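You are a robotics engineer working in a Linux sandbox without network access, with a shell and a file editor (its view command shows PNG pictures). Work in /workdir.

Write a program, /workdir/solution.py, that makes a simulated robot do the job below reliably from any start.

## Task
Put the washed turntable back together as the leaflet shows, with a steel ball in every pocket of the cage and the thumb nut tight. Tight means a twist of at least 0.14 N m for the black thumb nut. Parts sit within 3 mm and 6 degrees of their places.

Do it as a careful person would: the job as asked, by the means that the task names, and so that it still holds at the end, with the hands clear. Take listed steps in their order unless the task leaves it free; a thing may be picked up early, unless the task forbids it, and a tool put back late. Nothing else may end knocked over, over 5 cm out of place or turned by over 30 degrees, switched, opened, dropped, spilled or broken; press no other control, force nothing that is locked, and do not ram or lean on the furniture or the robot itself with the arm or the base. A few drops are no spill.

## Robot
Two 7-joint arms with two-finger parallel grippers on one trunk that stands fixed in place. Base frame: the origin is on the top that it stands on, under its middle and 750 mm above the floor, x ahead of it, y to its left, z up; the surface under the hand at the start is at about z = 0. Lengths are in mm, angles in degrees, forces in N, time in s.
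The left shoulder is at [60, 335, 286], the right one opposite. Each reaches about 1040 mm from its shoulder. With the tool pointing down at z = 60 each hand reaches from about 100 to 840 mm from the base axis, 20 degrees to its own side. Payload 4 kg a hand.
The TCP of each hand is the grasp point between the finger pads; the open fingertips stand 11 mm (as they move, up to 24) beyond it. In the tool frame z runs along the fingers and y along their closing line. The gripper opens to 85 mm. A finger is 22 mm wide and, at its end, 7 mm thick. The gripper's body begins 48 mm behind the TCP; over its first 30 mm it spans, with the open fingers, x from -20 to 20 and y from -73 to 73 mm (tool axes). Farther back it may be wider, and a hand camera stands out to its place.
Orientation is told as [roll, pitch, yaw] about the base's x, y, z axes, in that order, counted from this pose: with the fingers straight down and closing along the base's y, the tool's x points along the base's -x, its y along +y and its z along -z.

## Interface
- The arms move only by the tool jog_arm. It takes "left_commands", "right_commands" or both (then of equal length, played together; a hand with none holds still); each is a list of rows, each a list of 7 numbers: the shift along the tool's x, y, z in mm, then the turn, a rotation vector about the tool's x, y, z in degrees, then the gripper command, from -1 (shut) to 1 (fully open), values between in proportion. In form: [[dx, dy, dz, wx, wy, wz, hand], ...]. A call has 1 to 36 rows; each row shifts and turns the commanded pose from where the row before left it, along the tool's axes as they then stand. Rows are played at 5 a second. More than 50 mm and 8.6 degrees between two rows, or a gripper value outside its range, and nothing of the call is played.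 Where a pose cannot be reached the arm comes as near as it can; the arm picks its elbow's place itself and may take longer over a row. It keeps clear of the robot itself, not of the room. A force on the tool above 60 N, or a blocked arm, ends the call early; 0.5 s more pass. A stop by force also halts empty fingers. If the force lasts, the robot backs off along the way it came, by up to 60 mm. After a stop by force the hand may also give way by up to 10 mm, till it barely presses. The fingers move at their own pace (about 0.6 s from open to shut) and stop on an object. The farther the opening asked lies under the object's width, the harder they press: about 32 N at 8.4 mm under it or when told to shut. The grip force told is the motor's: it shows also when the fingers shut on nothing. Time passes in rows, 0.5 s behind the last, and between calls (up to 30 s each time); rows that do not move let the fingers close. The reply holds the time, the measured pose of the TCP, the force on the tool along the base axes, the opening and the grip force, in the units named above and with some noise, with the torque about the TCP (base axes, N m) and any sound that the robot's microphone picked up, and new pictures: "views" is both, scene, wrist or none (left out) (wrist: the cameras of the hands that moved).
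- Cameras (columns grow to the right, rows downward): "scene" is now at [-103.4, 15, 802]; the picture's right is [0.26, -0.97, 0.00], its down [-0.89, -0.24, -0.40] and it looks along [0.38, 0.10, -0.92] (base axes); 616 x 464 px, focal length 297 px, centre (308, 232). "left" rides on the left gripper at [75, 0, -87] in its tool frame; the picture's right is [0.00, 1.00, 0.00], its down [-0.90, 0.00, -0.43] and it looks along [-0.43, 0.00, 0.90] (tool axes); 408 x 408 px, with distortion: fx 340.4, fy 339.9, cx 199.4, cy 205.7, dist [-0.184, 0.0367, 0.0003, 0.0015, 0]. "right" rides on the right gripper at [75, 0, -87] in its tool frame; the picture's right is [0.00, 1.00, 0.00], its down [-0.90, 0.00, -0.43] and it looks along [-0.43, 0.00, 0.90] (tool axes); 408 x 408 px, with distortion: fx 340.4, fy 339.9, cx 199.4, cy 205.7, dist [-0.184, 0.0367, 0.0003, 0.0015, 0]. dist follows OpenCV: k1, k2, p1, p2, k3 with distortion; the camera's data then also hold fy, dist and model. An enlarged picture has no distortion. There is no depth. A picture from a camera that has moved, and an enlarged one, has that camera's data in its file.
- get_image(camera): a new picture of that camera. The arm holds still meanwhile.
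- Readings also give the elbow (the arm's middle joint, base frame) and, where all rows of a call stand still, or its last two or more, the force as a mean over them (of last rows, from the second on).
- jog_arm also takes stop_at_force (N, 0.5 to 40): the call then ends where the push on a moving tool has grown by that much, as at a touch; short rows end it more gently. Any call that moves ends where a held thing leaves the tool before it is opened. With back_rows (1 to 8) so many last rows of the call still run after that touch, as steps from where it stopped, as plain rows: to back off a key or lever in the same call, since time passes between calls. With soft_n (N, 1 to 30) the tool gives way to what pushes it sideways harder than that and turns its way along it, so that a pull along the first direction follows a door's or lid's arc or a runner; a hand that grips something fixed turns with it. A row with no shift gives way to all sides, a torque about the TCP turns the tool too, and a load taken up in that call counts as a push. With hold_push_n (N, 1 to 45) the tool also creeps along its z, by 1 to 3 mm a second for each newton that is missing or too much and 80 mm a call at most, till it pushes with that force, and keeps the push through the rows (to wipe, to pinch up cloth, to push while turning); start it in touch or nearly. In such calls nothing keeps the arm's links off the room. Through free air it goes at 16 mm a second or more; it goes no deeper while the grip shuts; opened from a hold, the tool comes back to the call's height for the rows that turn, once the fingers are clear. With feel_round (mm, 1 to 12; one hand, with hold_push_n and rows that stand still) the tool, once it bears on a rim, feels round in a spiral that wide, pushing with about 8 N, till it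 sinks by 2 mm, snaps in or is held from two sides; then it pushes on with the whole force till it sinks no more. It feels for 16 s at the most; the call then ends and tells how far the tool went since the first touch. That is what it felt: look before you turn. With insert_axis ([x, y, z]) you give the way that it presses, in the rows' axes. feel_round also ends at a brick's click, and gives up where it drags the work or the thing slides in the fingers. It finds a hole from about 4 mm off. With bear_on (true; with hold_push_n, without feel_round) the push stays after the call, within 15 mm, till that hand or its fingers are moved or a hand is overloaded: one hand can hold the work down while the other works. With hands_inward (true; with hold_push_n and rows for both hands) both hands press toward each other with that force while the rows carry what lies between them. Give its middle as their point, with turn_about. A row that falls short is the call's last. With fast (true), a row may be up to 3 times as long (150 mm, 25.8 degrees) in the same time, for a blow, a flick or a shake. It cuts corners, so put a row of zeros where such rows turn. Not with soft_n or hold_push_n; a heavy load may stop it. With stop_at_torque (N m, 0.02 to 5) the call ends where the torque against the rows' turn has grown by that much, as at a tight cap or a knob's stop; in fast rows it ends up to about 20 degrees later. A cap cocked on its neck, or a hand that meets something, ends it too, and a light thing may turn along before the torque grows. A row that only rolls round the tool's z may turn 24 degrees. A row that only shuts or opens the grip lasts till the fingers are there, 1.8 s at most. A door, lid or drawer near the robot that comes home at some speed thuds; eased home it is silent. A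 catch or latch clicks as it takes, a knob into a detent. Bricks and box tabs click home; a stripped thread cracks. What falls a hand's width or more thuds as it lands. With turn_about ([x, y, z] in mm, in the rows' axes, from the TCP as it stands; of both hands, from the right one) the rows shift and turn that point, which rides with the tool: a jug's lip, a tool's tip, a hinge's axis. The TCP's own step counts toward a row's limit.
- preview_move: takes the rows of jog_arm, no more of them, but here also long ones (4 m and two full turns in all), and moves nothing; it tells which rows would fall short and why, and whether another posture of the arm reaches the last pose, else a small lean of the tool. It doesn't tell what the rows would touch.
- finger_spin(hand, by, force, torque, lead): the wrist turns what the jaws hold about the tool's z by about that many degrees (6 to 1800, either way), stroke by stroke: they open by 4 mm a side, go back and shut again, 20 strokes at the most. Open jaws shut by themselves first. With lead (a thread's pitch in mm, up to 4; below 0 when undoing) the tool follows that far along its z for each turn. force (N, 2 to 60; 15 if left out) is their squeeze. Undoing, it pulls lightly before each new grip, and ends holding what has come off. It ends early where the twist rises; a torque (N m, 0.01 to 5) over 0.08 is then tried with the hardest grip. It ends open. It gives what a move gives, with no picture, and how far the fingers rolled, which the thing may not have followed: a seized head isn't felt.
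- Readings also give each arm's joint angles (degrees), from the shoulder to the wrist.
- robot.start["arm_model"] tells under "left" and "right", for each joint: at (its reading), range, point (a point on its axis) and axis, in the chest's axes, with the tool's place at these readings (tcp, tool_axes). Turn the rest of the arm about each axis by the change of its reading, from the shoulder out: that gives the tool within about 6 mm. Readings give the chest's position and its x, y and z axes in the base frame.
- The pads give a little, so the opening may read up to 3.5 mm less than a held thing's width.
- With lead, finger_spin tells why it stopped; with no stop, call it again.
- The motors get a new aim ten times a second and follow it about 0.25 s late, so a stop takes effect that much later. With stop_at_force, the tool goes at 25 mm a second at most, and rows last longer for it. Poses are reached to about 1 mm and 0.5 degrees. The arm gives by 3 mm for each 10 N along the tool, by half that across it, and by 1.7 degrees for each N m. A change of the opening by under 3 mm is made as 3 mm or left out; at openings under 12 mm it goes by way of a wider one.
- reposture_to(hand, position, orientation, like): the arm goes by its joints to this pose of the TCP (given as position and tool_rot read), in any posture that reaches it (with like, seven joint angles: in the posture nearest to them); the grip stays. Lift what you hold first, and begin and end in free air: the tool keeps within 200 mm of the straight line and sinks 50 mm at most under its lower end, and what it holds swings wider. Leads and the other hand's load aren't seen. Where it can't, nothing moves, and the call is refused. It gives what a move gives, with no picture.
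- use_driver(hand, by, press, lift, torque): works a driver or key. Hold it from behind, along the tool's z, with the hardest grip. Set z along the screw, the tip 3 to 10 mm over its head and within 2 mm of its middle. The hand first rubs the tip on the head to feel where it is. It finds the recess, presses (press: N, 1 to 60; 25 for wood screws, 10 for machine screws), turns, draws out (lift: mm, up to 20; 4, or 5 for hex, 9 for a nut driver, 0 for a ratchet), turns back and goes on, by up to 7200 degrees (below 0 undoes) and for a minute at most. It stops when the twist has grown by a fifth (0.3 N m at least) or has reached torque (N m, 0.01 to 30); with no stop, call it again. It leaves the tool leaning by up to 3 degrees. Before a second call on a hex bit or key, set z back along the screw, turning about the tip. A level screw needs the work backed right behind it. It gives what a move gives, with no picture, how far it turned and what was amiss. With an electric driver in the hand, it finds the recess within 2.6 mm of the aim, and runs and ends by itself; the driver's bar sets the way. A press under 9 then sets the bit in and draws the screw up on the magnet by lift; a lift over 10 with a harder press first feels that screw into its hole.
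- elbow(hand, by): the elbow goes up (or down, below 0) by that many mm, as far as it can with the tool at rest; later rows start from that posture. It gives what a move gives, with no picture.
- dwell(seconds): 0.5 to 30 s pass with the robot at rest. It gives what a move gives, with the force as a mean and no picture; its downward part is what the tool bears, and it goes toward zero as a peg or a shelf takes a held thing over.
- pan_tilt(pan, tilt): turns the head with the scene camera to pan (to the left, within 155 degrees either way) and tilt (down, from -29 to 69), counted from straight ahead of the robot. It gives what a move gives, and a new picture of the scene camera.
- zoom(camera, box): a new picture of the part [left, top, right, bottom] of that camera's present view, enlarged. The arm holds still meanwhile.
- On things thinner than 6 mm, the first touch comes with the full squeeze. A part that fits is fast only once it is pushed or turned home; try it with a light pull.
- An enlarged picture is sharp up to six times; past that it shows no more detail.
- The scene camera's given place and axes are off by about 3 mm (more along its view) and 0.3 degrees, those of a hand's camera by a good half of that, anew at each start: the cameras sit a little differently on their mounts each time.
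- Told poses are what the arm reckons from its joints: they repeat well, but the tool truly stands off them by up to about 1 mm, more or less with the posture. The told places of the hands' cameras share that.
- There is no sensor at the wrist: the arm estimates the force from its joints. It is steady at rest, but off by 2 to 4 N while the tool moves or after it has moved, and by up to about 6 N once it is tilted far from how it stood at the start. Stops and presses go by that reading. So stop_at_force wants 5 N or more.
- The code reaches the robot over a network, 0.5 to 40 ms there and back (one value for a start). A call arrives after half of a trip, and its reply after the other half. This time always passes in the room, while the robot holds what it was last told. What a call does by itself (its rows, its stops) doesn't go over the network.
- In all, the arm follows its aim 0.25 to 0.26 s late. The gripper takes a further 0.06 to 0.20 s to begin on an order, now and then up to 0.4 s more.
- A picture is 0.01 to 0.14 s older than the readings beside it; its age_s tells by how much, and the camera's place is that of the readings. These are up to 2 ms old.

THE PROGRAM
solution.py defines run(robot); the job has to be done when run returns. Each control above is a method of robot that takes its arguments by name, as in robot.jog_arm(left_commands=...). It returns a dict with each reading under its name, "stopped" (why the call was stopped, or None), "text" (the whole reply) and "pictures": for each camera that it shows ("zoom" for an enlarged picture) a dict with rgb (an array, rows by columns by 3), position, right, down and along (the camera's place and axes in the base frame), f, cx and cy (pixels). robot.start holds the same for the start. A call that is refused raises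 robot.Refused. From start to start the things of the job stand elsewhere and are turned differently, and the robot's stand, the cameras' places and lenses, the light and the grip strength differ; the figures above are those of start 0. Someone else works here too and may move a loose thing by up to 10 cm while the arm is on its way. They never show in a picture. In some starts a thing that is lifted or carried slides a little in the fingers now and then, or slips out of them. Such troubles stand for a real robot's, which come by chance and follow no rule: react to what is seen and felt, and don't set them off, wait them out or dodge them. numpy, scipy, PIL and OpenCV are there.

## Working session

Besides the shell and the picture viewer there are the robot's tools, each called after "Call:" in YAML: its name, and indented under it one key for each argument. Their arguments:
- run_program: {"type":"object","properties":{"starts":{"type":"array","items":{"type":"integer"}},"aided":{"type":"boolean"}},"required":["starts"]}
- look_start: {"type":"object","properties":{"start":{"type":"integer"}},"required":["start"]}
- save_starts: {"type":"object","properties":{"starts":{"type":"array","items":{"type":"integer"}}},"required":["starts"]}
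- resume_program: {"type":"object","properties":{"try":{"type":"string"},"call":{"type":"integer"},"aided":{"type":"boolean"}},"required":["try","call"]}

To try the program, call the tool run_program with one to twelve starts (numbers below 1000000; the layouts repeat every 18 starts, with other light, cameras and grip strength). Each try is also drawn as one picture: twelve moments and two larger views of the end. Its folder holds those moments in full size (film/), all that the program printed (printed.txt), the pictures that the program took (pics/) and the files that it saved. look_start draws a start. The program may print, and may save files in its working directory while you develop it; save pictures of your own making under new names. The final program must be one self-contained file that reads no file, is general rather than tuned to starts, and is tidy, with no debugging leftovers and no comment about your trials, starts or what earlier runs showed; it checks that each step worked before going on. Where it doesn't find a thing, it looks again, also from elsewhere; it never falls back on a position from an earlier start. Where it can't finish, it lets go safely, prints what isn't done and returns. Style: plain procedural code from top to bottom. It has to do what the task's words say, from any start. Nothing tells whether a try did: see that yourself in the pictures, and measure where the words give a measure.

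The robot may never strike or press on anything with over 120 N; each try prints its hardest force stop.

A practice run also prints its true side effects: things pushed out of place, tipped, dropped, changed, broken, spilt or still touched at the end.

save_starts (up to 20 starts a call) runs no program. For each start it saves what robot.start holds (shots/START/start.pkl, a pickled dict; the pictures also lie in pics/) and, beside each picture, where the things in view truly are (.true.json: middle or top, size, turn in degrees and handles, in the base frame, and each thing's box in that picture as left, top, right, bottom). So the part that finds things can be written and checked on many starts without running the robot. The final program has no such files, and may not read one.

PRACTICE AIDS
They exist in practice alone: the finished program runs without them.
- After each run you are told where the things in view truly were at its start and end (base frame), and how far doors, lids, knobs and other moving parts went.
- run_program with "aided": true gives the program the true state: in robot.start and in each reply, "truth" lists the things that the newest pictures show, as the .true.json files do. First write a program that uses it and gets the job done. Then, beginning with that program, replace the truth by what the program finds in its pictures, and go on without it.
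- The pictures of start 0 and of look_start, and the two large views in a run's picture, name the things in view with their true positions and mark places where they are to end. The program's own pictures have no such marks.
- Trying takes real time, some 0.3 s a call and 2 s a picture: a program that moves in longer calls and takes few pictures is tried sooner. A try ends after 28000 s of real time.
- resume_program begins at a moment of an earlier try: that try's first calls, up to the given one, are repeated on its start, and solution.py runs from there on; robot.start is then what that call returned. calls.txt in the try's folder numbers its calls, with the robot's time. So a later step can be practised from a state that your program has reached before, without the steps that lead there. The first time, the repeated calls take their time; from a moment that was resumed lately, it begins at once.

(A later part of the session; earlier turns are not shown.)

```bash
cd /workdir && cat dev/p4.py
```

```text
# ---------------------------------------------------------------- moving the arms

SIDE = {"left": 1, "right": -1}
FINGERS_DOWN = np.diag([-1.0, 1.0, -1.0])
PARKING = {"left": ((300, 600, 380), 60), "right": ((330, -380, 380), -45)}
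USUAL_JOINTS = [-20, 25, -55, 90, 20, 80, 145]
TO_WRIST = 308  # from the TCP back to the joint that bends the hand

job = SimpleNamespace()


class Setback(Exception):
    """A step did not work out; another attempt may."""


class Unfinished(Exception):
    """The job cannot be done."""


def command(control, **arguments):
    reply = getattr(job.robot, control)(**arguments)
    job.readings.update(reply)
    return reply


def other_hand(hand):
    return "left" if hand == "right" else "right"


def finger_gap(hand):
    return job.readings[hand + "_finger_gap"]


def tool_pose(hand):
    axes = Rotation.from_euler("xyz", job.readings[hand + "_tool_rot"], degrees=True).as_matrix()
    return pose(job.readings[hand + "_position"], axes @ FINGERS_DOWN)


def tool_axes(yaw, lean=(0, 0, 0)):
    return turn(lean) @ turn(yaw * UP) @ FINGERS_DOWN


def level_axes(yaw, slope=0):
    """The tool on its side with one finger over the other, pointing to the left at yaw 0."""
    return turn(yaw * UP) @ turn([90 - slope, 0, 0]) @ FINGERS_DOWN


def lean_and_yaw(hand, frame):
    """A tool's lean as a rotation vector, then its yaw, counted within the turn that this wrist has."""
    lean = swing(-UP, frame[:3, 2])
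    yaw, middle = turn_of(lean.T @ frame[:3, :3] @ FINGERS_DOWN)[2], 110 * SIDE[hand]
    return np.r_[turn_of(lean), (yaw - middle + 180) % 360 - 180 + middle]


def poses_along(hand, waypoints, step, degrees=8):
    """The tool's poses on straight lines through the waypoints, in steps no longer than those given."""
    poses = waypoints[:1]
    for a, b in zip(waypoints, waypoints[1:]):
        start, end = (np.r_[frame[:3, 3], lean_and_yaw(hand, frame)] for frame in (a, b))
        change = end - start
        count = max(1, np.linalg.norm(change[:3]) / step, (np.linalg.norm(change[3:6]) + abs(change[6])) / degrees)
        for between in np.linspace(start, end, int(np.ceil(count)) + 1)[1:]:
            poses.append(pose(between[:3], tool_axes(between[6], between[3:6])))
    return poses


def rows_of(hand, poses):
    steps = [np.linalg.inv(a) @ b for a, b in zip(poses, poses[1:])]
    return [np.r_[s[:3, 3], turn_of(s[:3, :3]), job.opening[hand] / 42.5 - 1].tolist() for s in steps]


def play(hand, rows, **options):
    """Play rows of any number; tells why they were stopped, or None."""
    for first in range(0, len(rows), 36):
        reply = command("jog_arm", **{hand + "_commands": rows[first:first + 36]}, **options)
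        if reply["stopped"]:
            return reply["stopped"]
    return None


def distance_to(hand, target):
    return float(np.linalg.norm(tool_pose(hand)[:3, 3] - target[:3, 3]))


def move(hand, *waypoints, step=30):
    """Move through free air."""
    stopped = play(hand, rows_of(hand, poses_along(hand, [tool_pose(hand), *waypoints], step)))
    if stopped:
        raise Setback(f"the {hand} arm was stopped: {stopped}")
    if distance_to(hand, waypoints[-1]) > 20:
        raise Setback(f"the {hand} arm fell short of its aim")


def settle(hand, target):
    """Move to a pose close by, as exactly as the arm can."""
    for _ in range(4):
        astray = np.linalg.norm(turn_of(tool_pose(hand)[:3, :3] @ target[:3, :3].T))
        if distance_to(hand, target) < 0.6 and astray < 0.5:
            return
        move(hand, target, step=12)


def feel_to(hand, target, force=7, step=3):
    """Move gently until the target or a touch; tells how much of the way is left."""
    way = unit(target[:3, 3] - tool_pose(hand)[:3, 3])
    play(hand, rows_of(hand, poses_along(hand, [tool_pose(hand), target], step, 2)), stop_at_force=force)
    return float((target[:3, 3] - tool_pose(hand)[:3, 3]) @ way)


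def set_fingers(hand, opening):
    job.opening[hand] = float(np.clip(opening, 0, 85))
    play(hand, rows_of(hand, [np.eye(4)] * 3))


def drawn_back(tool, distance):
    return shifted(tool, -distance * tool[:3, 2])


def shoulder_to_wrist(hand, tool):
    return drawn_back(tool, TO_WRIST)[:3, 3] - [60, 335 * SIDE[hand], 286]


def known_parts():
    """Every part whose place is known, except the one in hand, as (kind, pose)."""
    foot = [] if job.foot is None else [("foot", job.foot)]
    return foot + [(kind, job.foot @ frame) for kind, frame in job.fitted] + job.loose


def rise_to_pass(hand, tool):
    """How far a pose has to be raised to pass over all things. Loads are kept low, so that they can't fall far."""
    probes = [(drawn_back(tool, back)[:3, 3], 75, 80) for back in (70, 160, 250, 330)]  # place, radius, headroom
    if job.held and job.held.hand == hand:
        probes.append(((tool @ job.held.frame)[:3, 3], max(radius_of(job.held.kind), 20) + 10, 14))
        rise = 0
    else:
        probes.append((tool[:3, 3], 90, 55))
        rise = max(0, 130 - tool[2, 3])
    for place, radius, headroom in probes:
        rise = max(rise, BOARD_TOP + 4 + headroom - place[2])
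        for kind, frame in known_parts():
            for r, _, top in SOLIDS[kind]:
                away = np.linalg.norm(place[:2] - frame[:2, 3]) - r - radius
                rise = max(rise, frame[2, 3] + top + headroom - max(away, 0) - place[2])
    if job.leaflet is not None:
        x, y, z = apply(np.linalg.inv(job.leaflet) @ tool, gripper_points(job.opening[hand])).T
        rise = max(rise, np.max((np.minimum(1.74 * x + 15, 280) - z) * (np.abs(y) < 220)))
    return rise


def in_reach(hand, waypoints):
    poses = poses_along(hand, [tool_pose(hand), *waypoints], 100, 30)
    poses = [poses[i] for i in np.unique(np.linspace(0, len(poses) - 1, 30).round().astype(int))]
    reply = job.robot.preview_move(**{hand + "_commands": rows_of(hand, poses)})
    return "fall short" not in reply["text"]


def route_to(hand, target, *beyond):
    """Waypoints over everything in between to a target, if the arm reaches it and those beyond it."""
    start = tool_pose(hand)
    middle = pose([390, 60 * SIDE[hand], (start[2, 3] + target[2, 3]) / 2], start[:3, :3])
    for corners in ([start, target], [start, middle, target]):
        route = [shifted(tool, rise_to_pass(hand, tool) * UP) for tool in poses_along(hand, corners, 29)] + [target]
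        if in_reach(hand, route + list(beyond)):
            return route
    return None


def repose(hand, target):
    """Swing the arm by its joints into its usual posture, at a pose high over the table; tells whether it could."""
    high = shifted(tool_pose(hand), max(0, 300 - tool_pose(hand)[2, 3]) * UP)
    outward = unit(shoulder_to_wrist(hand, high) * [1, 1, 0])
    ways_up = [shifted(high, aside * outward) for aside in (0, 60, -60, 130)]
    move(hand, next((way for way in ways_up if in_reach(hand, [way])), high))
    angles = Rotation.from_matrix(target[:3, :3] @ FINGERS_DOWN).as_euler("xyz", degrees=True)
    try:
        command("reposture_to", hand=hand, position=target[:3, 3].tolist(), orientation=angles.tolist(),
                like=USUAL_JOINTS)
    except job.robot.Refused:
        return False
    return True


def travel(hand, target):
    route = route_to(hand, target)
    if route is None:
        raise Setback(f"the {hand} hand finds no way to its aim")
    move(hand, *route, step=15 if job.held else 30)


def in_usual_posture(hand):
    """Whether neither shoulder nor wrist is flipped, and the wrist is not wound up by a turn."""
    joints = job.readings[hand + "_joint angles"]
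    return min(joints[1] + 15, joints[5], joints[6] + SIDE[hand] * lean_and_yaw(hand, tool_pose(hand))[3]) > 0


def park(hand):
    """Take a hand out of the head's view and the other hand's way, if possible with its arm in the usual posture."""
    position, yaw = PARKING[hand]
    target = pose(position, tool_axes(yaw))
    if distance_to(hand, target) < 15:
        return
    route = route_to(hand, target)
    if route:
        move(hand, *route, step=45)
        if not in_usual_posture(hand):
            repose(hand, target)
    elif not repose(hand, target):
        raise Setback(f"the {hand} hand finds no way aside")


# ---------------------------------------------------------------- looking

def moved_camera(picture, change):
    axes = {axis: change[:3, :3] @ picture[axis] for axis in ("right", "down", "along")}
    return dict(picture, position=apply(change, picture["position"]), **axes)


def corrected(picture, error):
    """A hand's picture with its camera where it truly sits; `error` is counted in the tool's axes."""
    return moved_camera(picture, picture["tool"] @ nudged(np.eye(4), error) @ np.linalg.inv(picture["tool"]))


def hand_picture(hand, point, radius):
    """An enlarged picture from a hand's camera of `radius` mm around a point."""
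    lens = moved_camera(job.lens[hand], tool_pose(hand))
    size = np.array(lens["rgb"].shape[1::-1])
    reach = np.clip(radius * pixels_per_mm(lens, point), size / 12, size / 2)
    middle = np.clip(project(lens, point), reach, size - reach)
    box = np.r_[middle - reach, middle + reach].astype(int).tolist()
    picture = command("zoom", camera=hand, box=box)["pictures"]["zoom"]
    return corrected(dict(picture, tool=tool_pose(hand), gap=finger_gap(hand)), job.camera_error[hand])


def head_picture():
    """The table from the head's camera, four times enlarged by piecing zoomed pictures together."""
    whole = command("pan_tilt", pan=10, tilt=62)["pictures"]["scene"]
    size = np.array(whole["rgb"].shape[1::-1])
    tile = size // 4
    corners = project(whole, [(x, y, 0) for x in TABLE_AREA[:, 0] for y in TABLE_AREA[:, 1]])
    low, high = np.maximum(corners.min(0), 0), np.minimum(corners.max(0), size)
    counts = np.ceil((high - low - 12) / (tile - 12)).astype(int)
    large = resized(whole, 4)
    for left, top in product(*(np.linspace(low[i], high[i] - tile[i], counts[i]).astype(int) for i in (0, 1))):
        box = np.r_[left, top, left + tile[0], top + tile[1]].tolist()
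        piece = command("zoom", camera="scene", box=box)["pictures"]["zoom"]["rgb"]
        coarse = large["rgb"][4 * top:4 * top + size[1], 4 * left:4 * left + size[0]]
        coarse[:] = np.clip(piece * np.median((coarse + 1.0) / (piece + 1.0), axis=(0, 1)), 0, 255)
    return moved_camera(large, pose(job.head_error))


def still_loose(kind):
    """How many parts of a kind are neither fitted nor in hand."""
    taken = [k for k, _ in job.fitted] + ([job.held.kind] if job.held else [])
    return (6 if kind == "ball" else 1) - taken.count(kind)


def off_board(points):
    """How far points lie beside the board; below zero over it."""
    return (np.abs(apply(np.linalg.inv(job.board), points)[..., :2]) - OUTLINES["board"][2][:2]).max(-1)


def levels_under(frame):
    """The heights that may bear a part seen in this pose: the top of another part, or else table and board."""
    tops = [other[2, 3] + top for kind, other in known_parts() for radius, _, top in SOLIDS[kind]
            if radius > 40 and apart(frame, other) < radius and other[2, 3] + top < frame[2, 3] + 4]
    return (max(tops),) if tops else GROUND


def at_rest(kind, frame, eye):
    """A flat part slid along the line of sight to the nearest place where board or table can bear it."""
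    if tilt_of(frame) > 1 or levels_under(frame) != GROUND:
        return frame
    sight = top_of(kind, frame) - eye
    places = [shifted(frame, sight * (level - frame[2, 3]) / sight[2]) for level in GROUND]
    borne = [p for p in places if (off_board(p[:3, 3]) < 0.6 * radius_of(kind)) == (p[2, 3] > 1)]
    return min(borne or places, key=lambda place: abs(place[2, 3] - frame[2, 3]))


def was_mistaken(kind, frame):
    """Whether a closer look has found no such part at this place."""
    return any(kind == k and apart(frame, wrong) < 5 for k, wrong in job.mistaken)


def survey():
    """Find the foot and all loose parts anew, and the first time the board and the leaflet as well."""
    for hand in SIDE:
        park(hand)
    picture = head_picture()
    if job.board is None:
        board, support = find_outline(picture, "board", np.r_[TABLE_AREA.mean(0), 0])
        if support < 0.4:
            raise Setback("the board is not in sight")
        job.head_error = -board[2, 3] * UP
        picture, job.board = moved_camera(picture, pose(job.head_error)), shifted(board, job.head_error)
        job.leaflet = find_outline(picture, "leaflet", apply(job.board, [200, 0, 0]))[0]
    for frame, _ in find_parts(picture, "foot", []):
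        frame = at_rest("foot", pose(frame[:3, 3]), picture["position"])
        if job.foot is None or apart(frame, job.foot) > 5:
            job.foot = frame
    if job.foot is None:
        job.foot = pose(search("foot")[:3, 3])
    job.loose = []
    for kind in ("plate", "hub", "cage", "nut", "collar", "ball"):
        if still_loose(kind):
            found = find_parts(picture, kind, known_parts(), job.leaflet, count=still_loose(kind) + len(job.mistaken))
            if kind == "plate" and not found:
                found = find_tipped_plate(picture, job.foot, known_parts())
            found = [at_rest(kind, frame, picture["position"]) for frame, _ in found]
            job.loose += [(kind, frame) for frame in found if not was_mistaken(kind, frame)][:still_loose(kind)]


def search(kind):
    """Look with the hands' cameras for a part that the head does not see: on the others, then all over the table."""
    spots = [(frame[:3, 3] + top * UP, radius, (frame[2, 3] + top,))
             for other, frame in known_parts() for radius, _, top in SOLIDS[other] if radius > 40]
    spots += [(np.array([x, y, BOARD_TOP]), 130, GROUND) for y, x in product(range(-340, 600, 170), (460, 290, 120))]
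    for spot, radius, levels in spots:
        try:
            hand = hover(spot, 20, 170, SIDE)
        except Setback:
            continue
        picture = hand_picture(hand, spot, 1.6 * radius)
        for frame, _ in find_parts(picture, kind, known_parts(), job.leaflet, (spot, radius), 3, levels):
            if not was_mistaken(kind, frame):
                return at_rest(kind, frame, picture["position"])
    raise Unfinished(f"no {kind} can be found")


def camera_error_from(views):
    """A hand camera's error, and the foot's place, that make views of the foot from all sides agree."""
    level = job.foot[2, 3]
    seen = [visible_edges(dict(picture, mask=gripper_mask(picture)), "foot", frame, []) for picture, frame in views]

    def misfit(unknown):
        edges = model_edges("foot", pose([*unknown[6:], level]), None)[:, 0]
        across = [((project(corrected(picture, unknown[:6]), edges) - pixels) * normals).sum(1)[shown]
                  for (picture, _), (pixels, normals, shown) in zip(views, seen)]
        return np.concatenate(across + [unknown[:6] / [2, 2, 2, 0.2, 0.2, 0.2]])

    best = least_squares(misfit, np.r_[np.zeros(6), views[0][1][:2, 3]])
    if np.percentile(np.abs(best.fun), 90) > 2.5:
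        raise Setback("the views of the foot disagree")
    return best.x[:6], pose([*best.x[6:], level])


def calibrate(hand):
    """Find how a hand's camera sits on its mount by looking at the foot from four sides."""
    park(other_hand(hand))
    job.camera_error[hand], views = np.zeros(6), []
    for yaw, height, aside in ((225, 150, -25), (150, 210, 30), (75, 150, 25), (0, 190, -25)):
        axes = tool_axes(yaw * SIDE[hand])
        travel(hand, pose(job.foot[:3, 3] + axes @ [15, aside, -height], axes))
        picture = hand_picture(hand, job.foot[:3, 3] + 15 * UP, 100)
        frame, support = fit_part([picture], "foot", [job.foot], 16, (20, 20, 20, 5, 5, 0.01))
        if support < 0.7:
            raise Setback("the foot is not where it was")
        views.append((picture, frame))
    job.camera_error[hand], job.foot = camera_error_from(views)


def calibrate_cameras():
    """Calibrate both hands' cameras, then shift all that the head has seen so that it agrees with them."""
    seen = job.foot
    for hand in SIDE:
        calibrate(hand)
    shift = (job.foot - seen)[:3, 3] * [1, 1, 0]
    job.head_error = job.head_error + shift
    job.board, job.leaflet = shifted(job.board, shift), shifted(job.leaflet, shift)
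    job.loose = [(kind, shifted(frame, shift)) for kind, frame in job.loose]


# ---------------------------------------------------------------- choosing a grasp

# Where a part is gripped: its width there, the height of that place, and how far the fingertips pass it.
GRIPS = {"cage": (22, 10.5, 2.3), "ball": (16, 8, 6), "hub": (44, 15, 6), "collar": (23.8, 4, 2.5),
         "nut": (28.4, 7, 4.5), "plate": (10, 49, 26)}
FINGER_ROOM, PINCH_OPENING = 13, 40


def clearance(points, parts):
    """Roughly how far points stay from table, board, leaflet, robot and parts; sure heights count more."""
    rooms = [8 * points[:, 2], np.maximum(off_board(points) + 1, 8 * (points[:, 2] - BOARD_TOP))]
    x, y, z = apply(np.linalg.inv(job.leaflet), points).T
    rooms.append(np.max([0.5 * z - 0.87 * x, np.abs(y) - 212, z - 270], 0))
    rooms += [np.linalg.norm(points[:, :2] - column, axis=1) - 60 for column in ((0, 0), (60, 335), (60, -335))]
    for kind, frame in parts:
        x, y, z = apply(np.linalg.inv(frame), points).T
        rooms += [np.max([np.hypot(x, y) - r, bottom - z, 2 * (z - top)], 0) for r, bottom, top in SOLIDS[kind]]
    return float(np.min(rooms))


def strain(hand, tool):
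    """How awkward a pose is for an arm: by its stretch, its wrist's turn and how far it reaches across."""
    stretch = np.linalg.norm(shoulder_to_wrist(hand, tool))
    if not 255 < stretch < 725:
        return np.inf
    yaw = lean_and_yaw(hand, tool)[3] * SIDE[hand]
    across = max(0, -tool[1, 3] * SIDE[hand] - 80)
    return max(0, abs(stretch - 470) - 170) / 6 + abs(yaw - 40) / 45 + max(0, -15 - yaw) / 5 + across / 25


def grasps_of(kind, frame):
    """Ways to grip a part across its axis, as (cost, tool pose)."""
    width, height, depth = GRIPS[kind]
    middle, upright = apply(frame, height * UP), swing(UP, frame[:3, 2])
    offsets = (0, -5, 5) if kind == "ball" else (0,)
    for yaw, lean, offset in product(range(0, 360, 15), (0, -12, 12, -24, 24, -36, 36), offsets):
        axes = upright @ tool_axes(yaw) @ turn([0, lean, 0])
        corner = 11 * np.sin(np.radians(abs(lean)))
        for shallower in {corner} if kind in ("cage", "hub") else {0, corner / 2, corner, 2.5}:
            if shallower < depth + 0.5:
                tool = pose(middle + axes @ [offset, 0, depth - shallower - finger_reach(width)], axes)
                yield abs(lean) / 3 + tilt_of(tool) / 4 + abs(offset) + 3 * shallower, tool


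def times_failed(hand, tool):
    """How often much the same choice was part of an attempt that failed."""
    return sum(hand == h and apart(tool, t) < 40 and np.abs(tool - t)[:3, :3].max() < 0.4 for h, t in job.failed)


def choose(options, gaps, parts, way=lambda tool: [tool]):
    """Of (cost, hand, tool pose) options, the cheapest with room to spare whose whole way is in reach."""
    points = np.concatenate([gripper_points(gap) for gap in gaps])
    queue = [(cost + strain(hand, tool), i, False) for i, (cost, hand, tool) in enumerate(options)]
    heapq.heapify(queue)
    previews = 0
    while queue and queue[0][0] < np.inf and previews < 90:
        cost, i, weighed = heapq.heappop(queue)
        _, hand, tool = options[i]
        if not weighed:
            room = clearance(apply(tool, points), parts)
            if room > 0:
                heapq.heappush(queue, (cost + max(0, 12 - room) ** 2 / 4 + 4 * times_failed(hand, tool), i, True))
            continue
        previews += 1
        park(other_hand(hand))
        if route_to(hand, *way(tool)):
            job.chosen.append((hand, tool))
            return hand, tool
    raise Setback("no hand can get there")


def turning_cost(hand, tool):
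    return np.linalg.norm(lean_and_yaw(hand, tool) - lean_and_yaw(hand, tool_pose(hand))) / 10


def hover(point, beyond, height, hands, yaws=range(0, 360, 30)):
    """Take one of the hands `height` over a point and `beyond` past it as its camera looks; tells which."""
    tools = [pose(point + tool_axes(yaw) @ [-beyond, 0, -height], tool_axes(yaw)) for yaw in yaws]
    options = [(turning_cost(hand, tool) / 2 + distance_to(hand, tool) / 100, hand, tool)
               for hand, tool in product(hands, tools)]
    hand, target = choose(options, [85], [])
    job.opening[hand] = 85.0
    travel(hand, target)
    return hand


def choose_grasp(kind, frame, present=None):
    """A hand and its pose for gripping a part; a hand that is present rather stays and keeps its turn."""
    def extra(hand, tool):
        return turning_cost(hand, tool) if hand == present else 30 if present else 3 * (hand == "left")

    options = [(cost + extra(hand, tool), hand, tool) for cost, tool in grasps_of(kind, frame) for hand in SIDE]
    near = [part for part in known_parts() if apart(part[1], frame) < 260]
    gaps = GRIPS[kind][0], GRIPS[kind][0] + FINGER_ROOM
    return choose(options, gaps, near, lambda tool: [drawn_back(tool, 45), tool])
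```

```bash
cd /workdir && cat dev/p5.py
```

```text
# ---------------------------------------------------------------- picking a part up

def locate(kind):
    """The pose of a loose part of this kind, which from now on no longer counts as an obstacle."""
    if kind not in dict(job.loose):
        survey()
    for i, (listed, frame) in enumerate(job.loose):
        if listed == kind:
            return job.loose.pop(i)[1]
    return search(kind)


def look_closely(hand, grasp, kind, expected):
    """Measure a loose part from two places, the second one close over a first idea of the grasp."""
    places = product((0, 30, -30, -60), (60, -60, 30, -30, 0), (110, 80, 55))
    options = [((abs(x) + 60 - abs(y) + 110 - rise) / 6, hand, shifted(grasp, grasp[:3, :2] @ [x, y] + rise * UP))
               for x, y, rise in places]
    job.opening[hand] = 85.0
    travel(hand, choose(options, [85], known_parts())[1])
    first = hand_picture(hand, top_of(kind, expected), radius_of(kind) + 35)
    levels = levels_under(expected)
    found = find_parts(first, kind, known_parts(), near=(expected[:3, 3], 30), levels=levels)
    if not found:
        job.mistaken.append((kind, expected))
        raise Setback(f"the {kind} is not where it was")
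    frame = at_rest(kind, found[0][0], first["position"])
    job.opening[hand] = GRIPS[kind][0] + FINGER_ROOM
    travel(hand, drawn_back(shifted(grasp, (frame - expected)[:3, 3] * [1, 1, 0]), 30 + radius_of(kind)))
    second = hand_picture(hand, top_of(kind, frame), radius_of(kind) + 12)
    frame, support = fit_lying([first, second], kind, top_of(kind, frame), levels, known_parts())
    if support < 0.55:
        raise Setback(f"the {kind} is not where it was")
    return at_rest(kind, frame, second["position"])


def held_part():
    return job.held.kind, tool_pose(job.held.hand) @ job.held.frame


def let_go():
    """Open the fingers a little and draw them clear of the part."""
    hand, kind, job.held = job.held.hand, job.held.kind, None
    set_fingers(hand, PINCH_OPENING if kind == "plate" else max(finger_gap(hand), GRIPS[kind][0]) + 7)
    tool = tool_pose(hand)
    move(hand, drawn_back(tool, 65) if kind == "plate" else shifted(tool, 25 * UP), step=8)


def still_held():
    return finger_gap(job.held.hand) > GRIPS[job.held.kind][0] - 4.5


def check_grip():
    if not still_held():
        raise Setback(f"the {job.held.kind} is not in the fingers")
    if finger_gap(job.held.hand) > GRIPS[job.held.kind][0] + (6 if job.held.kind == "plate" else 2.5):
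        raise Setback(f"the {job.held.kind} sits askew in the fingers")


def measure_in_hand():
    """See how the part sits in the fingers now; it may have slid or swung since it was gripped."""
    check_grip()
    kind, expected = held_part()
    picture = hand_picture(job.held.hand, top_of(kind, expected), radius_of(kind) + 12)
    model, tilt = ("held ball", 0.01) if kind == "ball" else (kind, 4)
    spread = (2, 2, 2, tilt, tilt, 20 if kind == "cage" else 0.01)
    fits = [fit_part([picture], model, [expected], 4, spread)]
    if fits[0][1] < 0.78:
        tool, pivot = picture["tool"], apply(job.held.frame, GRIPS[kind][1] * UP)
        guesses = [tool @ pose(pivot + slid * UP, turn([0, swung, 0])) @ pose(-pivot) @ job.held.frame
                   for slid in (0, 3, 6) for swung in ([0] if kind == "ball" else range(-30, 31, 10))]
        fits.append(fit_part([picture], model, guesses, 7, spread))
        if kind in ("collar", "nut"):
            fits += [fit_slant(picture, kind, frame) for frame, _ in fits]
    frame, support = max(fits, key=lambda fit: fit[1] - apart(fit[0], expected) / 150)
    if support > 0.65:
        job.held.frame = np.linalg.inv(picture["tool"]) @ frame
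    elif kind != "ball":  # a ball's outline is often faint, and it cannot swing
        raise Setback(f"the {kind} is not seen in the fingers")


def pick(kind):
    """Take up a loose part of this kind and lift it a little; tells with which hand."""
    frame, width = locate(kind), GRIPS[kind][0]
    hand, grasp = choose_grasp(kind, pose([*frame[:2, 3], max(frame[2, 3], BOARD_TOP)]))
    for _ in SIDE:  # seen closely, the part may turn out to suit the other hand
        frame = look_closely(hand, grasp, kind, frame)
        present, (hand, grasp) = hand, choose_grasp(kind, frame, hand)
        if hand == present:
            break
    job.opening[hand] = width + FINGER_ROOM
    if turning_cost(hand, grasp) > 2 or distance_to(hand, grasp) > 110:
        travel(hand, drawn_back(grasp, 45))
    settle(hand, drawn_back(grasp, 22))
    if feel_to(hand, grasp) > 2.5:
        move(hand, drawn_back(grasp, 45))
        raise Setback(f"the fingers met something on their way to the {kind}")
    touched = job.readings["stopped"]  # closing fingers reach farther, so they must not bear on anything
    settle(hand, drawn_back(tool_pose(hand), 2.5) if touched else grasp)
    set_fingers(hand, width - 9)
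    in_hand = np.linalg.inv(tool_pose(hand)) @ frame
    in_hand[1, 3] -= apply(in_hand, GRIPS[kind][1] * UP)[1]
    job.held = SimpleNamespace(hand=hand, kind=kind, frame=in_hand, taken_at=tool_pose(hand))
    check_grip()
    move(hand, shifted(tool_pose(hand), 18 * UP), step=6)
    measure_in_hand()
    return hand


def put_back():
    """Set the held part down where it was taken or, if the arm cannot get there, straight below."""
    hand, place = job.held.hand, job.held.taken_at
    if still_held():
        route = route_to(hand, shifted(place, (45 if job.held.kind == "plate" else 20) * UP), place)
        if route:
            move(hand, *route)
        feel_to(hand, place if route else shifted(tool_pose(hand), -held_part()[1][2, 3] * UP))
        if route and job.held.kind == "plate":  # it lands on its socket's edge and sinks level as the grip opens
            set_fingers(hand, PINCH_OPENING)
            feel_to(hand, place)
    let_go()


# ---------------------------------------------------------------- checking what is on the foot

ORDER = ["cage"] + 6 * ["ball"] + ["hub", "collar", "nut", "plate"]
# The height of each part's underside over the foot's once it is in its place.
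SEATS = {"cage": 26, "ball": 26, "hub": 42, "collar": 66, "nut": 74.6, "plate": 48}
THREAD_START, THREAD_PITCH = 82.2, 1.25
LEAST_TWIST = 0.17  # N m, with a margin for the reading's noise


def on_spindle(height):
    return job.foot[:3, 3] + height * UP


def in_the_way(of):
    """The parts that may hide something of another one."""
    return [part for part in known_parts() + ([held_part()] if job.held else []) if part[0] != of]


def fit_foot(hand):
    """The foot's pose near its known place and the edge support, seen past whatever a hand holds."""
    picture = hand_picture(hand, on_spindle(15), 100)
    return fit_part([picture], "foot", [job.foot], 6, (6, 6, 0.3, 0.1, 0.1, 0.01), in_the_way("foot"))


def measure_foot(hand):
    frame, support = fit_foot(hand)
    if support < 0.5:
        raise Setback("the foot is not where it was")
    job.foot = pose([*frame[:2, 3], job.foot[2, 3]])


def pockets():
    return pockets_of(job.foot @ job.fitted[0][1])


def measure_cage(hand):
    """Measure how the cage lies on the foot; gives the picture, or None if it does not lie there."""
    picture = hand_picture(hand, on_spindle(SEATS["cage"] + 6), 55)
    guesses = [pose(on_spindle(SEATS["cage"]), turn(spin * UP)) for spin in range(0, 60, 6)]
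    frame, support = fit_part([picture], "cage", guesses, 2, (1, 1, 2, 1, 1, 20), in_the_way("cage"))
    yellow = np.percentile(yellowness(picture, shifted(frame, 6 * UP), [18, 21, 43]), 75) > 0.35
    if support < 0.6 or not yellow or np.linalg.norm(frame[:3, 3] - on_spindle(SEATS["cage"])) > 3:
        return None
    job.fitted[:1] = [("cage", pose([*(frame - job.foot)[:2, 3], SEATS["cage"]], turn(turn_of(frame[:3, :3]) * UP)))]
    return picture


def height_on_spindle(hand, kind):
    """The height over the foot's underside at which a part is seen in its place on the spindle, or None."""
    lowest, highest = SEATS[kind] - 2.8, (THREAD_START if kind == "nut" else SEATS[kind]) + 2.8
    picture = hand_picture(hand, on_spindle(SEATS[kind] + RIMS[kind][0][1]), radius_of(kind) + 14)
    guesses = [pose(on_spindle(height)) for height in np.arange(SEATS[kind], highest, 2)]
    frame, support = fit_part([picture], kind, guesses, 0, (0.5, 0.5, 3, 1, 1, 0.01), in_the_way(kind))
    height = frame[2, 3] - job.foot[2, 3]
    seated = support > 0.5 and apart(frame, job.foot) < 2.5 and tilt_of(frame) < 4 and lowest < height < highest
    return height if seated else None


def watch_from_above():
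    """Take the left hand high over the foot, where its camera sees the whole of the plate."""
    if not job.held:
        park("right")
    for yaw in (210, 180, 240, 150, 0, 30):
        route = route_to("left", pose(on_spindle(300) + 95 * tool_axes(yaw)[:, 0], tool_axes(yaw)))
        if route:
            job.opening["left"] = 85.0
            return move("left", *route)
    raise Setback("the left hand cannot get over the foot")


def inspect(hands):
    """Look at the foot and note whether the part that is due is in its place."""
    kind = ORDER[len(job.fitted)]
    if kind == "plate":
        hand = "left"
        if apart(tool_pose(hand), job.foot) > 120:
            watch_from_above()
    else:
        hand = hover(on_spindle(0), *((45, 165) if kind in ("cage", "ball") else (0, 150)), hands)
        measure_foot(hand)
    if kind in ("cage", "ball"):
        picture = measure_cage(hand)
        if picture:
            job.fitted[1:] = [("ball", pose(p - job.foot[:3, 3])) for p in pockets() if pocket_filled(picture, p)]
        elif kind == "ball":
            raise Setback("the cage is not seen on the foot")
    else:
        height = height_on_spindle(hand, kind)
        if height is not None:
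            job.fitted.append((kind, pose(height * UP)))


# ---------------------------------------------------------------- cage, balls, hub, collar and nut

def tool_for(point, axes):
    """The tool's pose, turned about as given, that stands the held part upright on a point."""
    axes = swing(axes @ job.held.frame[:3, 2], UP) @ axes
    return pose(point - axes @ job.held.frame[:3, 3], axes)


def press_home(hand, seat, slack):
    """Lower the held part to within `slack` of its seat; where it lands on a rim, feel round for the way in."""
    left = feel_to(hand, seat, force=8, step=2)
    if left > slack:
        check_grip()
        play(hand, rows_of(hand, [np.eye(4)] * 3), hold_push_n=8, feel_round=3,
             insert_axis=(-tool_pose(hand)[2, :3]).tolist())
        left = feel_to(hand, shifted(tool_pose(hand), (seat - tool_pose(hand))[2, 3] * UP), force=12, step=2)
    if left > slack:
        raise Setback(f"the {job.held.kind} does not go down to its seat")


def slide_on(kind):
    """Slide the held part down the spindle: the nut to where its thread starts, the others to their seats."""
    hand, height = job.held.hand, THREAD_START if kind == "nut" else SEATS[kind]
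    tools = [tool_for(on_spindle(SPINDLE_HEIGHT + 14), tool_axes(yaw)) for yaw in range(0, 360, 20)]
    over = choose([(turning_cost(hand, tool) / 5, hand, tool) for tool in tools], [GRIPS[kind][0]], [])[1]
    travel(hand, over)
    measure_in_hand()
    measure_foot(hand)
    settle(hand, tool_for(on_spindle(SPINDLE_HEIGHT + 4), over[:3, :3]))
    press_home(hand, tool_for(on_spindle(height - 0.5), over[:3, :3]), 3.5)
    if kind == "nut" and height_on_spindle(hand, kind) is None:  # it sinks too little for that to prove much
        raise Setback("the nut does not sit on the spindle")
    let_go()


def tools_at(pocket):
    """The two poses that hold the ball in a pocket, the fingers along the ring of pockets and just over the cage."""
    outward = np.degrees(np.arctan2(*(pocket - job.foot[:3, 3])[1::-1]))
    tips = np.r_[job.held.frame[:2, 3], finger_reach(GRIPS["ball"][0])]
    return [pose(pocket + 7.5 * UP - tool_axes(yaw) @ tips, tool_axes(yaw)) for yaw in (outward, outward + 180)]


def drop_in_pocket():
    """Lower the held ball into an empty pocket."""
    hand, balls = job.held.hand, [frame[:3, 3] + job.foot[:3, 3] for _, frame in job.fitted[1:]]
    empty = [pocket for pocket in pockets() if all(np.linalg.norm(pocket - ball) > 14 for ball in balls)]
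    options = [(0, hand, tool) for pocket in empty for tool in tools_at(pocket)]
    target = choose(options, [GRIPS["ball"][0]], [], lambda tool: [drawn_back(tool, 72), tool])[1]
    travel(hand, drawn_back(target, 72))
    measure_in_hand()
    measure_foot(hand)
    if not measure_cage(hand):
        raise Setback("the cage is not seen on the foot")
    pocket = min(pockets(), key=lambda p: apart(pose(p), target))
    target = min(tools_at(pocket), key=lambda tool: turning_cost(hand, tool))
    move(hand, drawn_back(target, 60), drawn_back(target, 18), step=12)
    settle(hand, drawn_back(target, 15))
    if feel_to(hand, target) > 3:
        raise Setback("the ball does not go down into the pocket")
    let_go()


def over_nut(hand):
    """Put the open fingers around the nut, the tool on the spindle's axis."""
    width, middle, depth = GRIPS["nut"]
    height = job.fitted[-1][1][2, 3]
    around = pose(on_spindle(height + middle - depth + finger_reach(width)), tool_axes(80 * SIDE[hand]))
    job.opening[hand] = width + FINGER_ROOM
    travel(hand, drawn_back(around, 30))
    measure_foot(hand)
    around[:2, 3] = job.foot[:2, 3]
    settle(hand, drawn_back(around, 16))
    if feel_to(hand, around) > 3:
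        raise Setback("the fingers met something on their way to the nut")


def off_nut(hand):
    set_fingers(hand, GRIPS["nut"][0] + FINGER_ROOM)
    move(hand, shifted(tool_pose(hand), 35 * UP), step=10)


def twist_of_roll(hand):
    """Roll the tool on by a few small steps in the tightening way; gives the mean twist of the later ones."""
    twists = []
    for _ in range(9):
        play(hand, rows_of(hand, [np.eye(4)] + [pose(axes=turn(2 * UP))] * 3))
        twists.append(job.readings[hand + "_ft_torque"][2])
    return float(np.mean(twists[3:]))


def spin_nut(hand, **how):
    """Turn the nut in strokes, leave it, and unwind the wrist; tells why the strokes were stopped, or None."""
    over_nut(hand)
    before = job.readings[hand + "_joint angles"][6]
    stopped = command("finger_spin", hand=hand, **how)["stopped"]
    off_nut(hand)
    wound = (job.readings[hand + "_joint angles"][6] - before) * SIDE[hand]
    play(hand, rows_of(hand, [pose(axes=turn(-roll * UP)) for roll in np.linspace(0, wound, 15)]))
    return stopped


def run_nut_down(hand):
    """Spin the nut until it meets resistance, looking between spins how far down it has come."""
    for _ in range(6):
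        stopped = spin_nut(hand, by=1200, lead=THREAD_PITCH, torque=0.2, force=15)
        job.fitted.pop()
        inspect([hand])
        kind, frame = job.fitted[-1]
        if kind != "nut":
            raise Setback("the nut is not on the spindle")
        if stopped and "twist" in stopped:
            if frame[2, 3] < SEATS["nut"] + 2:
                return
            spin_nut(hand, by=-270, lead=-THREAD_PITCH, force=30)
    raise Setback("the nut does not run down its thread")


def tighten():
    """Run the nut down, then turn it on with the hardest grip and measure the twist against an idle roll."""
    hand = hover(on_spindle(0), 0, 150, SIDE)
    run_nut_down(hand)
    over_nut(hand)
    idle = twist_of_roll(hand)
    set_fingers(hand, 0)
    job.twist = twist_of_roll(hand) - idle
    off_nut(hand)
    if job.twist < LEAST_TWIST:
        raise Setback("the nut is not tight")


# ---------------------------------------------------------------- the plate

def pinch(yaw, slope):
    """The tool's pose, in the plate's own frame, with one finger over the rim and one under it."""
    _, height, depth = GRIPS["plate"]
    axes, middle = level_axes(yaw, slope), height * UP - (radius_of("plate") - depth) * heading(yaw + 90)
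    return pose(middle - (finger_reach(PINCH_OPENING) - depth) * axes[:, 2], axes)


def lifted_level(tool):
    yaw = np.degrees(np.arctan2(tool[1, 2], tool[0, 2])) - 90
    return pose([*tool[:2, 3], max(160, tool[2, 3] + 55)], level_axes(yaw))


def arm_room(tool):
    """How far the arm behind a level tool stays from the nut, even if the forearm rises only gently over it."""
    wrist = drawn_back(tool, TO_WRIST)[:3, 3]
    forearm = unit((job.foot[:3, 3] - wrist) * [1, 1, 0]) + 0.58 * UP
    arm = np.r_[np.linspace(drawn_back(tool, 70)[:3, 3], wrist, 13), np.linspace(wrist, wrist + 200 * forearm, 12)]
    return np.linalg.norm(arm - on_spindle(SPINDLE_HEIGHT), axis=1).min() - 65


def right_plate(frame):
    """Push the raised side of a tipped plate square to its face, so that it rocks back onto its socket."""
    face = frame[:3, 2]
    spot = top_of("plate", frame) + 68 * unit(UP - face[2] * face) + finger_reach(15) * UP
    hand = hover(spot + 30 * face, 0, 60, SIDE)
    set_fingers(hand, 15)
    above, axes = tool_pose(hand), tool_pose(hand)[:3, :3]
    feel_to(hand, pose(spot + 30 * face, axes))
    feel_to(hand, pose(spot - 38 * face, axes), force=14)
    move(hand, shifted(tool_pose(hand), 70 * UP), above)


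def pick_plate():
    """Pinch the plate's rim with the right hand, sloping just enough to clear the board, and lift it level."""
    def way(tool):
        yaw = lean_and_yaw("right", np.linalg.inv(frame) @ tool)[3]
        lookout = frame @ shifted(drawn_back(pinch(yaw, 19), 63), 90 * UP)
        return [lookout, drawn_back(tool, 65), tool, lifted_level(tool)]

    frame, options = locate("plate"), []
    if apart(frame, job.foot) > 170:  # the camera that will guide the plate sees the foot while nothing hides it
        watch_from_above()
        measure_foot("left")
    for yaw, slope in product(range(-180, 66, 5), (0, 8, 16, 19, 22, 28)):
        tool = frame @ pinch(yaw, slope)
        room = min(arm_room(step) for step in way(tool))
        if room > 12:
            options.append((2 * slope + abs(yaw + 25) / 5 + max(0, 30 - room), "right", tool))
    hand, grasp = choose(options, [PINCH_OPENING], known_parts(), way)
    job.opening[hand] = PINCH_OPENING
    travel(hand, way(grasp)[0])
    picture = hand_picture(hand, top_of("plate", frame), 115)
    if tilt_of(frame) > 1:
        seen, support = fit_plate(picture, [frame], 20, known_parts())
    else:
        seen, support = fit_part([picture], "plate", [frame], 12, (10, 10, 1, 0.3, 0.3, 0.01), known_parts())
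    if support < 0.6:
        raise Setback("the plate is not where it was")
    grasp = seen @ np.linalg.inv(frame) @ grasp
    if feel_to(hand, drawn_back(grasp, 65), step=5) > 4:
        raise Setback("the hand met something beside the plate")
    settle(hand, drawn_back(grasp, 56))
    if feel_to(hand, grasp) > 8:
        move(hand, drawn_back(grasp, 65), step=8)
        raise Setback("the fingers met something on their way to the plate")
    set_fingers(hand, 0)
    job.held = SimpleNamespace(hand=hand, kind="plate", frame=np.linalg.inv(pinch(0, 0)), taken_at=grasp)
    if finger_gap(hand) < 6:
        raise Setback("the plate is not in the fingers")
    move(hand, *poses_along(hand, [tool_pose(hand), lifted_level(grasp)], 6, 2)[1:])
    check_grip()
    return hand


def measure_plate_in_hand(reach):
    """See with the left hand's camera how far, within `reach`, the plate has slid and sagged in the other hand."""
    check_grip()
    tool, expected = tool_pose(job.held.hand), held_part()[1]
    hinge = apply(tool, finger_reach(GRIPS["plate"][0]) * UP)
    guesses = [pose(hinge, turn(sag * np.cross(UP, tool[:3, 2]))) @ pose(-hinge) @ expected for sag in (0, 8, 16, 24)]
    frame, support = fit_plate(hand_picture("left", top_of("plate", expected), 100 + reach), guesses, reach)
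    if support < 0.7:
        raise Setback("the plate is not seen in the hand")
    job.held.frame = np.linalg.inv(tool) @ frame
    if np.abs(job.held.frame[[0, 2], 2]).max() > np.sin(np.radians(6)):
        raise Setback("the plate sags in the fingers")


def put_plate_on():
    """Lower the plate's socket over the nut and the hub's boss, while the left hand's camera watches."""
    def way(tool):
        return [shifted(tool, 68 * UP), tool, drawn_back(tool, 65), shifted(drawn_back(tool, 65), 120 * UP)]

    hand = job.held.hand
    tools = [tool_for(on_spindle(SEATS["plate"]), level_axes(yaw)) for yaw in range(-30, 46, 5)]
    options = [(abs(lean_and_yaw(hand, tool)[3] - 10) / 5, hand, tool) for tool in tools]
    axes = choose(options, [GRIPS["plate"][0]], [], way)[1][:3, :3]
    travel(hand, tool_for(on_spindle(SPINDLE_HEIGHT + 28), axes))
    watch_from_above()
    for above, reach in ((12, 65), (6, 40), (4, 15)):
        measure_plate_in_hand(reach)
        settle(hand, tool_for(on_spindle(SPINDLE_HEIGHT + above), axes))
    if fit_foot("left")[1] < 0.5:
        raise Setback("the foot is not under the plate")
    press_home(hand, tool_for(on_spindle(SEATS["plate"] - 1), axes), 5)
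    let_go()


# ---------------------------------------------------------------- the whole job

MOST_SETBACKS = 8  # for any one part


def begin(robot):
    job.robot, job.readings = robot, dict(robot.start)
    job.opening = {hand: 85.0 for hand in SIDE}
    job.lens = {hand: moved_camera(robot.start["pictures"][hand], np.linalg.inv(tool_pose(hand))) for hand in SIDE}
    job.camera_error, job.head_error = {hand: np.zeros(6) for hand in SIDE}, np.zeros(3)
    job.foot = job.board = job.leaflet = job.held = None
    job.fitted, job.loose, job.mistaken, job.chosen, job.failed = [], [], [], [], []
    job.calibrated, job.unsure, job.twist = False, True, 0.0


def take_stock():
    """At the start and after a setback: empty the hands, then see what lies about and what is on the foot."""
    if job.held:
        put_back()
    survey()
    for kind, frame in job.loose:
        if kind == "plate" and tilt_of(frame) > 30 and apart(frame, job.foot) > 150:
            right_plate(frame)
            survey()
    if job.calibrated:
        inspect(SIDE)
    else:
        calibrate_cameras()
    job.calibrated, job.unsure = True, False


def next_step():
    """Fit the part that is due and see that it is in its place; before the plate, tighten the nut."""
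    count = len(job.fitted)
    kind = ORDER[count]
    if kind == "plate" and job.twist < LEAST_TWIST:
        return tighten()
    if kind == "plate":
        hand = pick_plate()
        put_plate_on()
    elif kind == "ball":
        hand = pick(kind)
        drop_in_pocket()
    else:
        hand = pick(kind)
        slide_on(kind)
    inspect([hand])
    if len(job.fitted) <= count:
        raise Setback(f"the {kind} is not in its place")
    job.chosen, job.failed = [], []


def assemble():
    setbacks = [0] * len(ORDER)
    while len(job.fitted) < len(ORDER):
        count = len(job.fitted)
        try:
            if job.unsure:
                take_stock()
            else:
                next_step()
        except (Setback, job.robot.Refused) as reason:
            print("Setback:", reason)
            job.failed, job.chosen, job.unsure = job.failed + job.chosen, [], True
            setbacks[count] += 1
            if setbacks[count] >= MOST_SETBACKS:
                raise Unfinished("too many attempts have failed") from reason


def stand_clear():
    """Set down what is still in hand and take both hands away."""
    for _ in range(3):
        try:
            if job.held:
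                put_back()
            for hand in SIDE:
                park(hand)
            return
        except (Setback, job.robot.Refused) as reason:
            print("Setback:", reason)


def run(robot):
    begin(robot)
    try:
        assemble()
        print(f"The turntable is together; the nut took a twist of {job.twist:.2f} N m.")
    except Unfinished as reason:
        steps = [f"fit the {kind}" for kind in ORDER[len(job.fitted):]]
        if job.twist < LEAST_TWIST:
            steps.insert(-1, "tighten the nut")
        print(f"Stopped, as {reason}. Not done: {', '.join(steps)}.")
    stand_clear()
```

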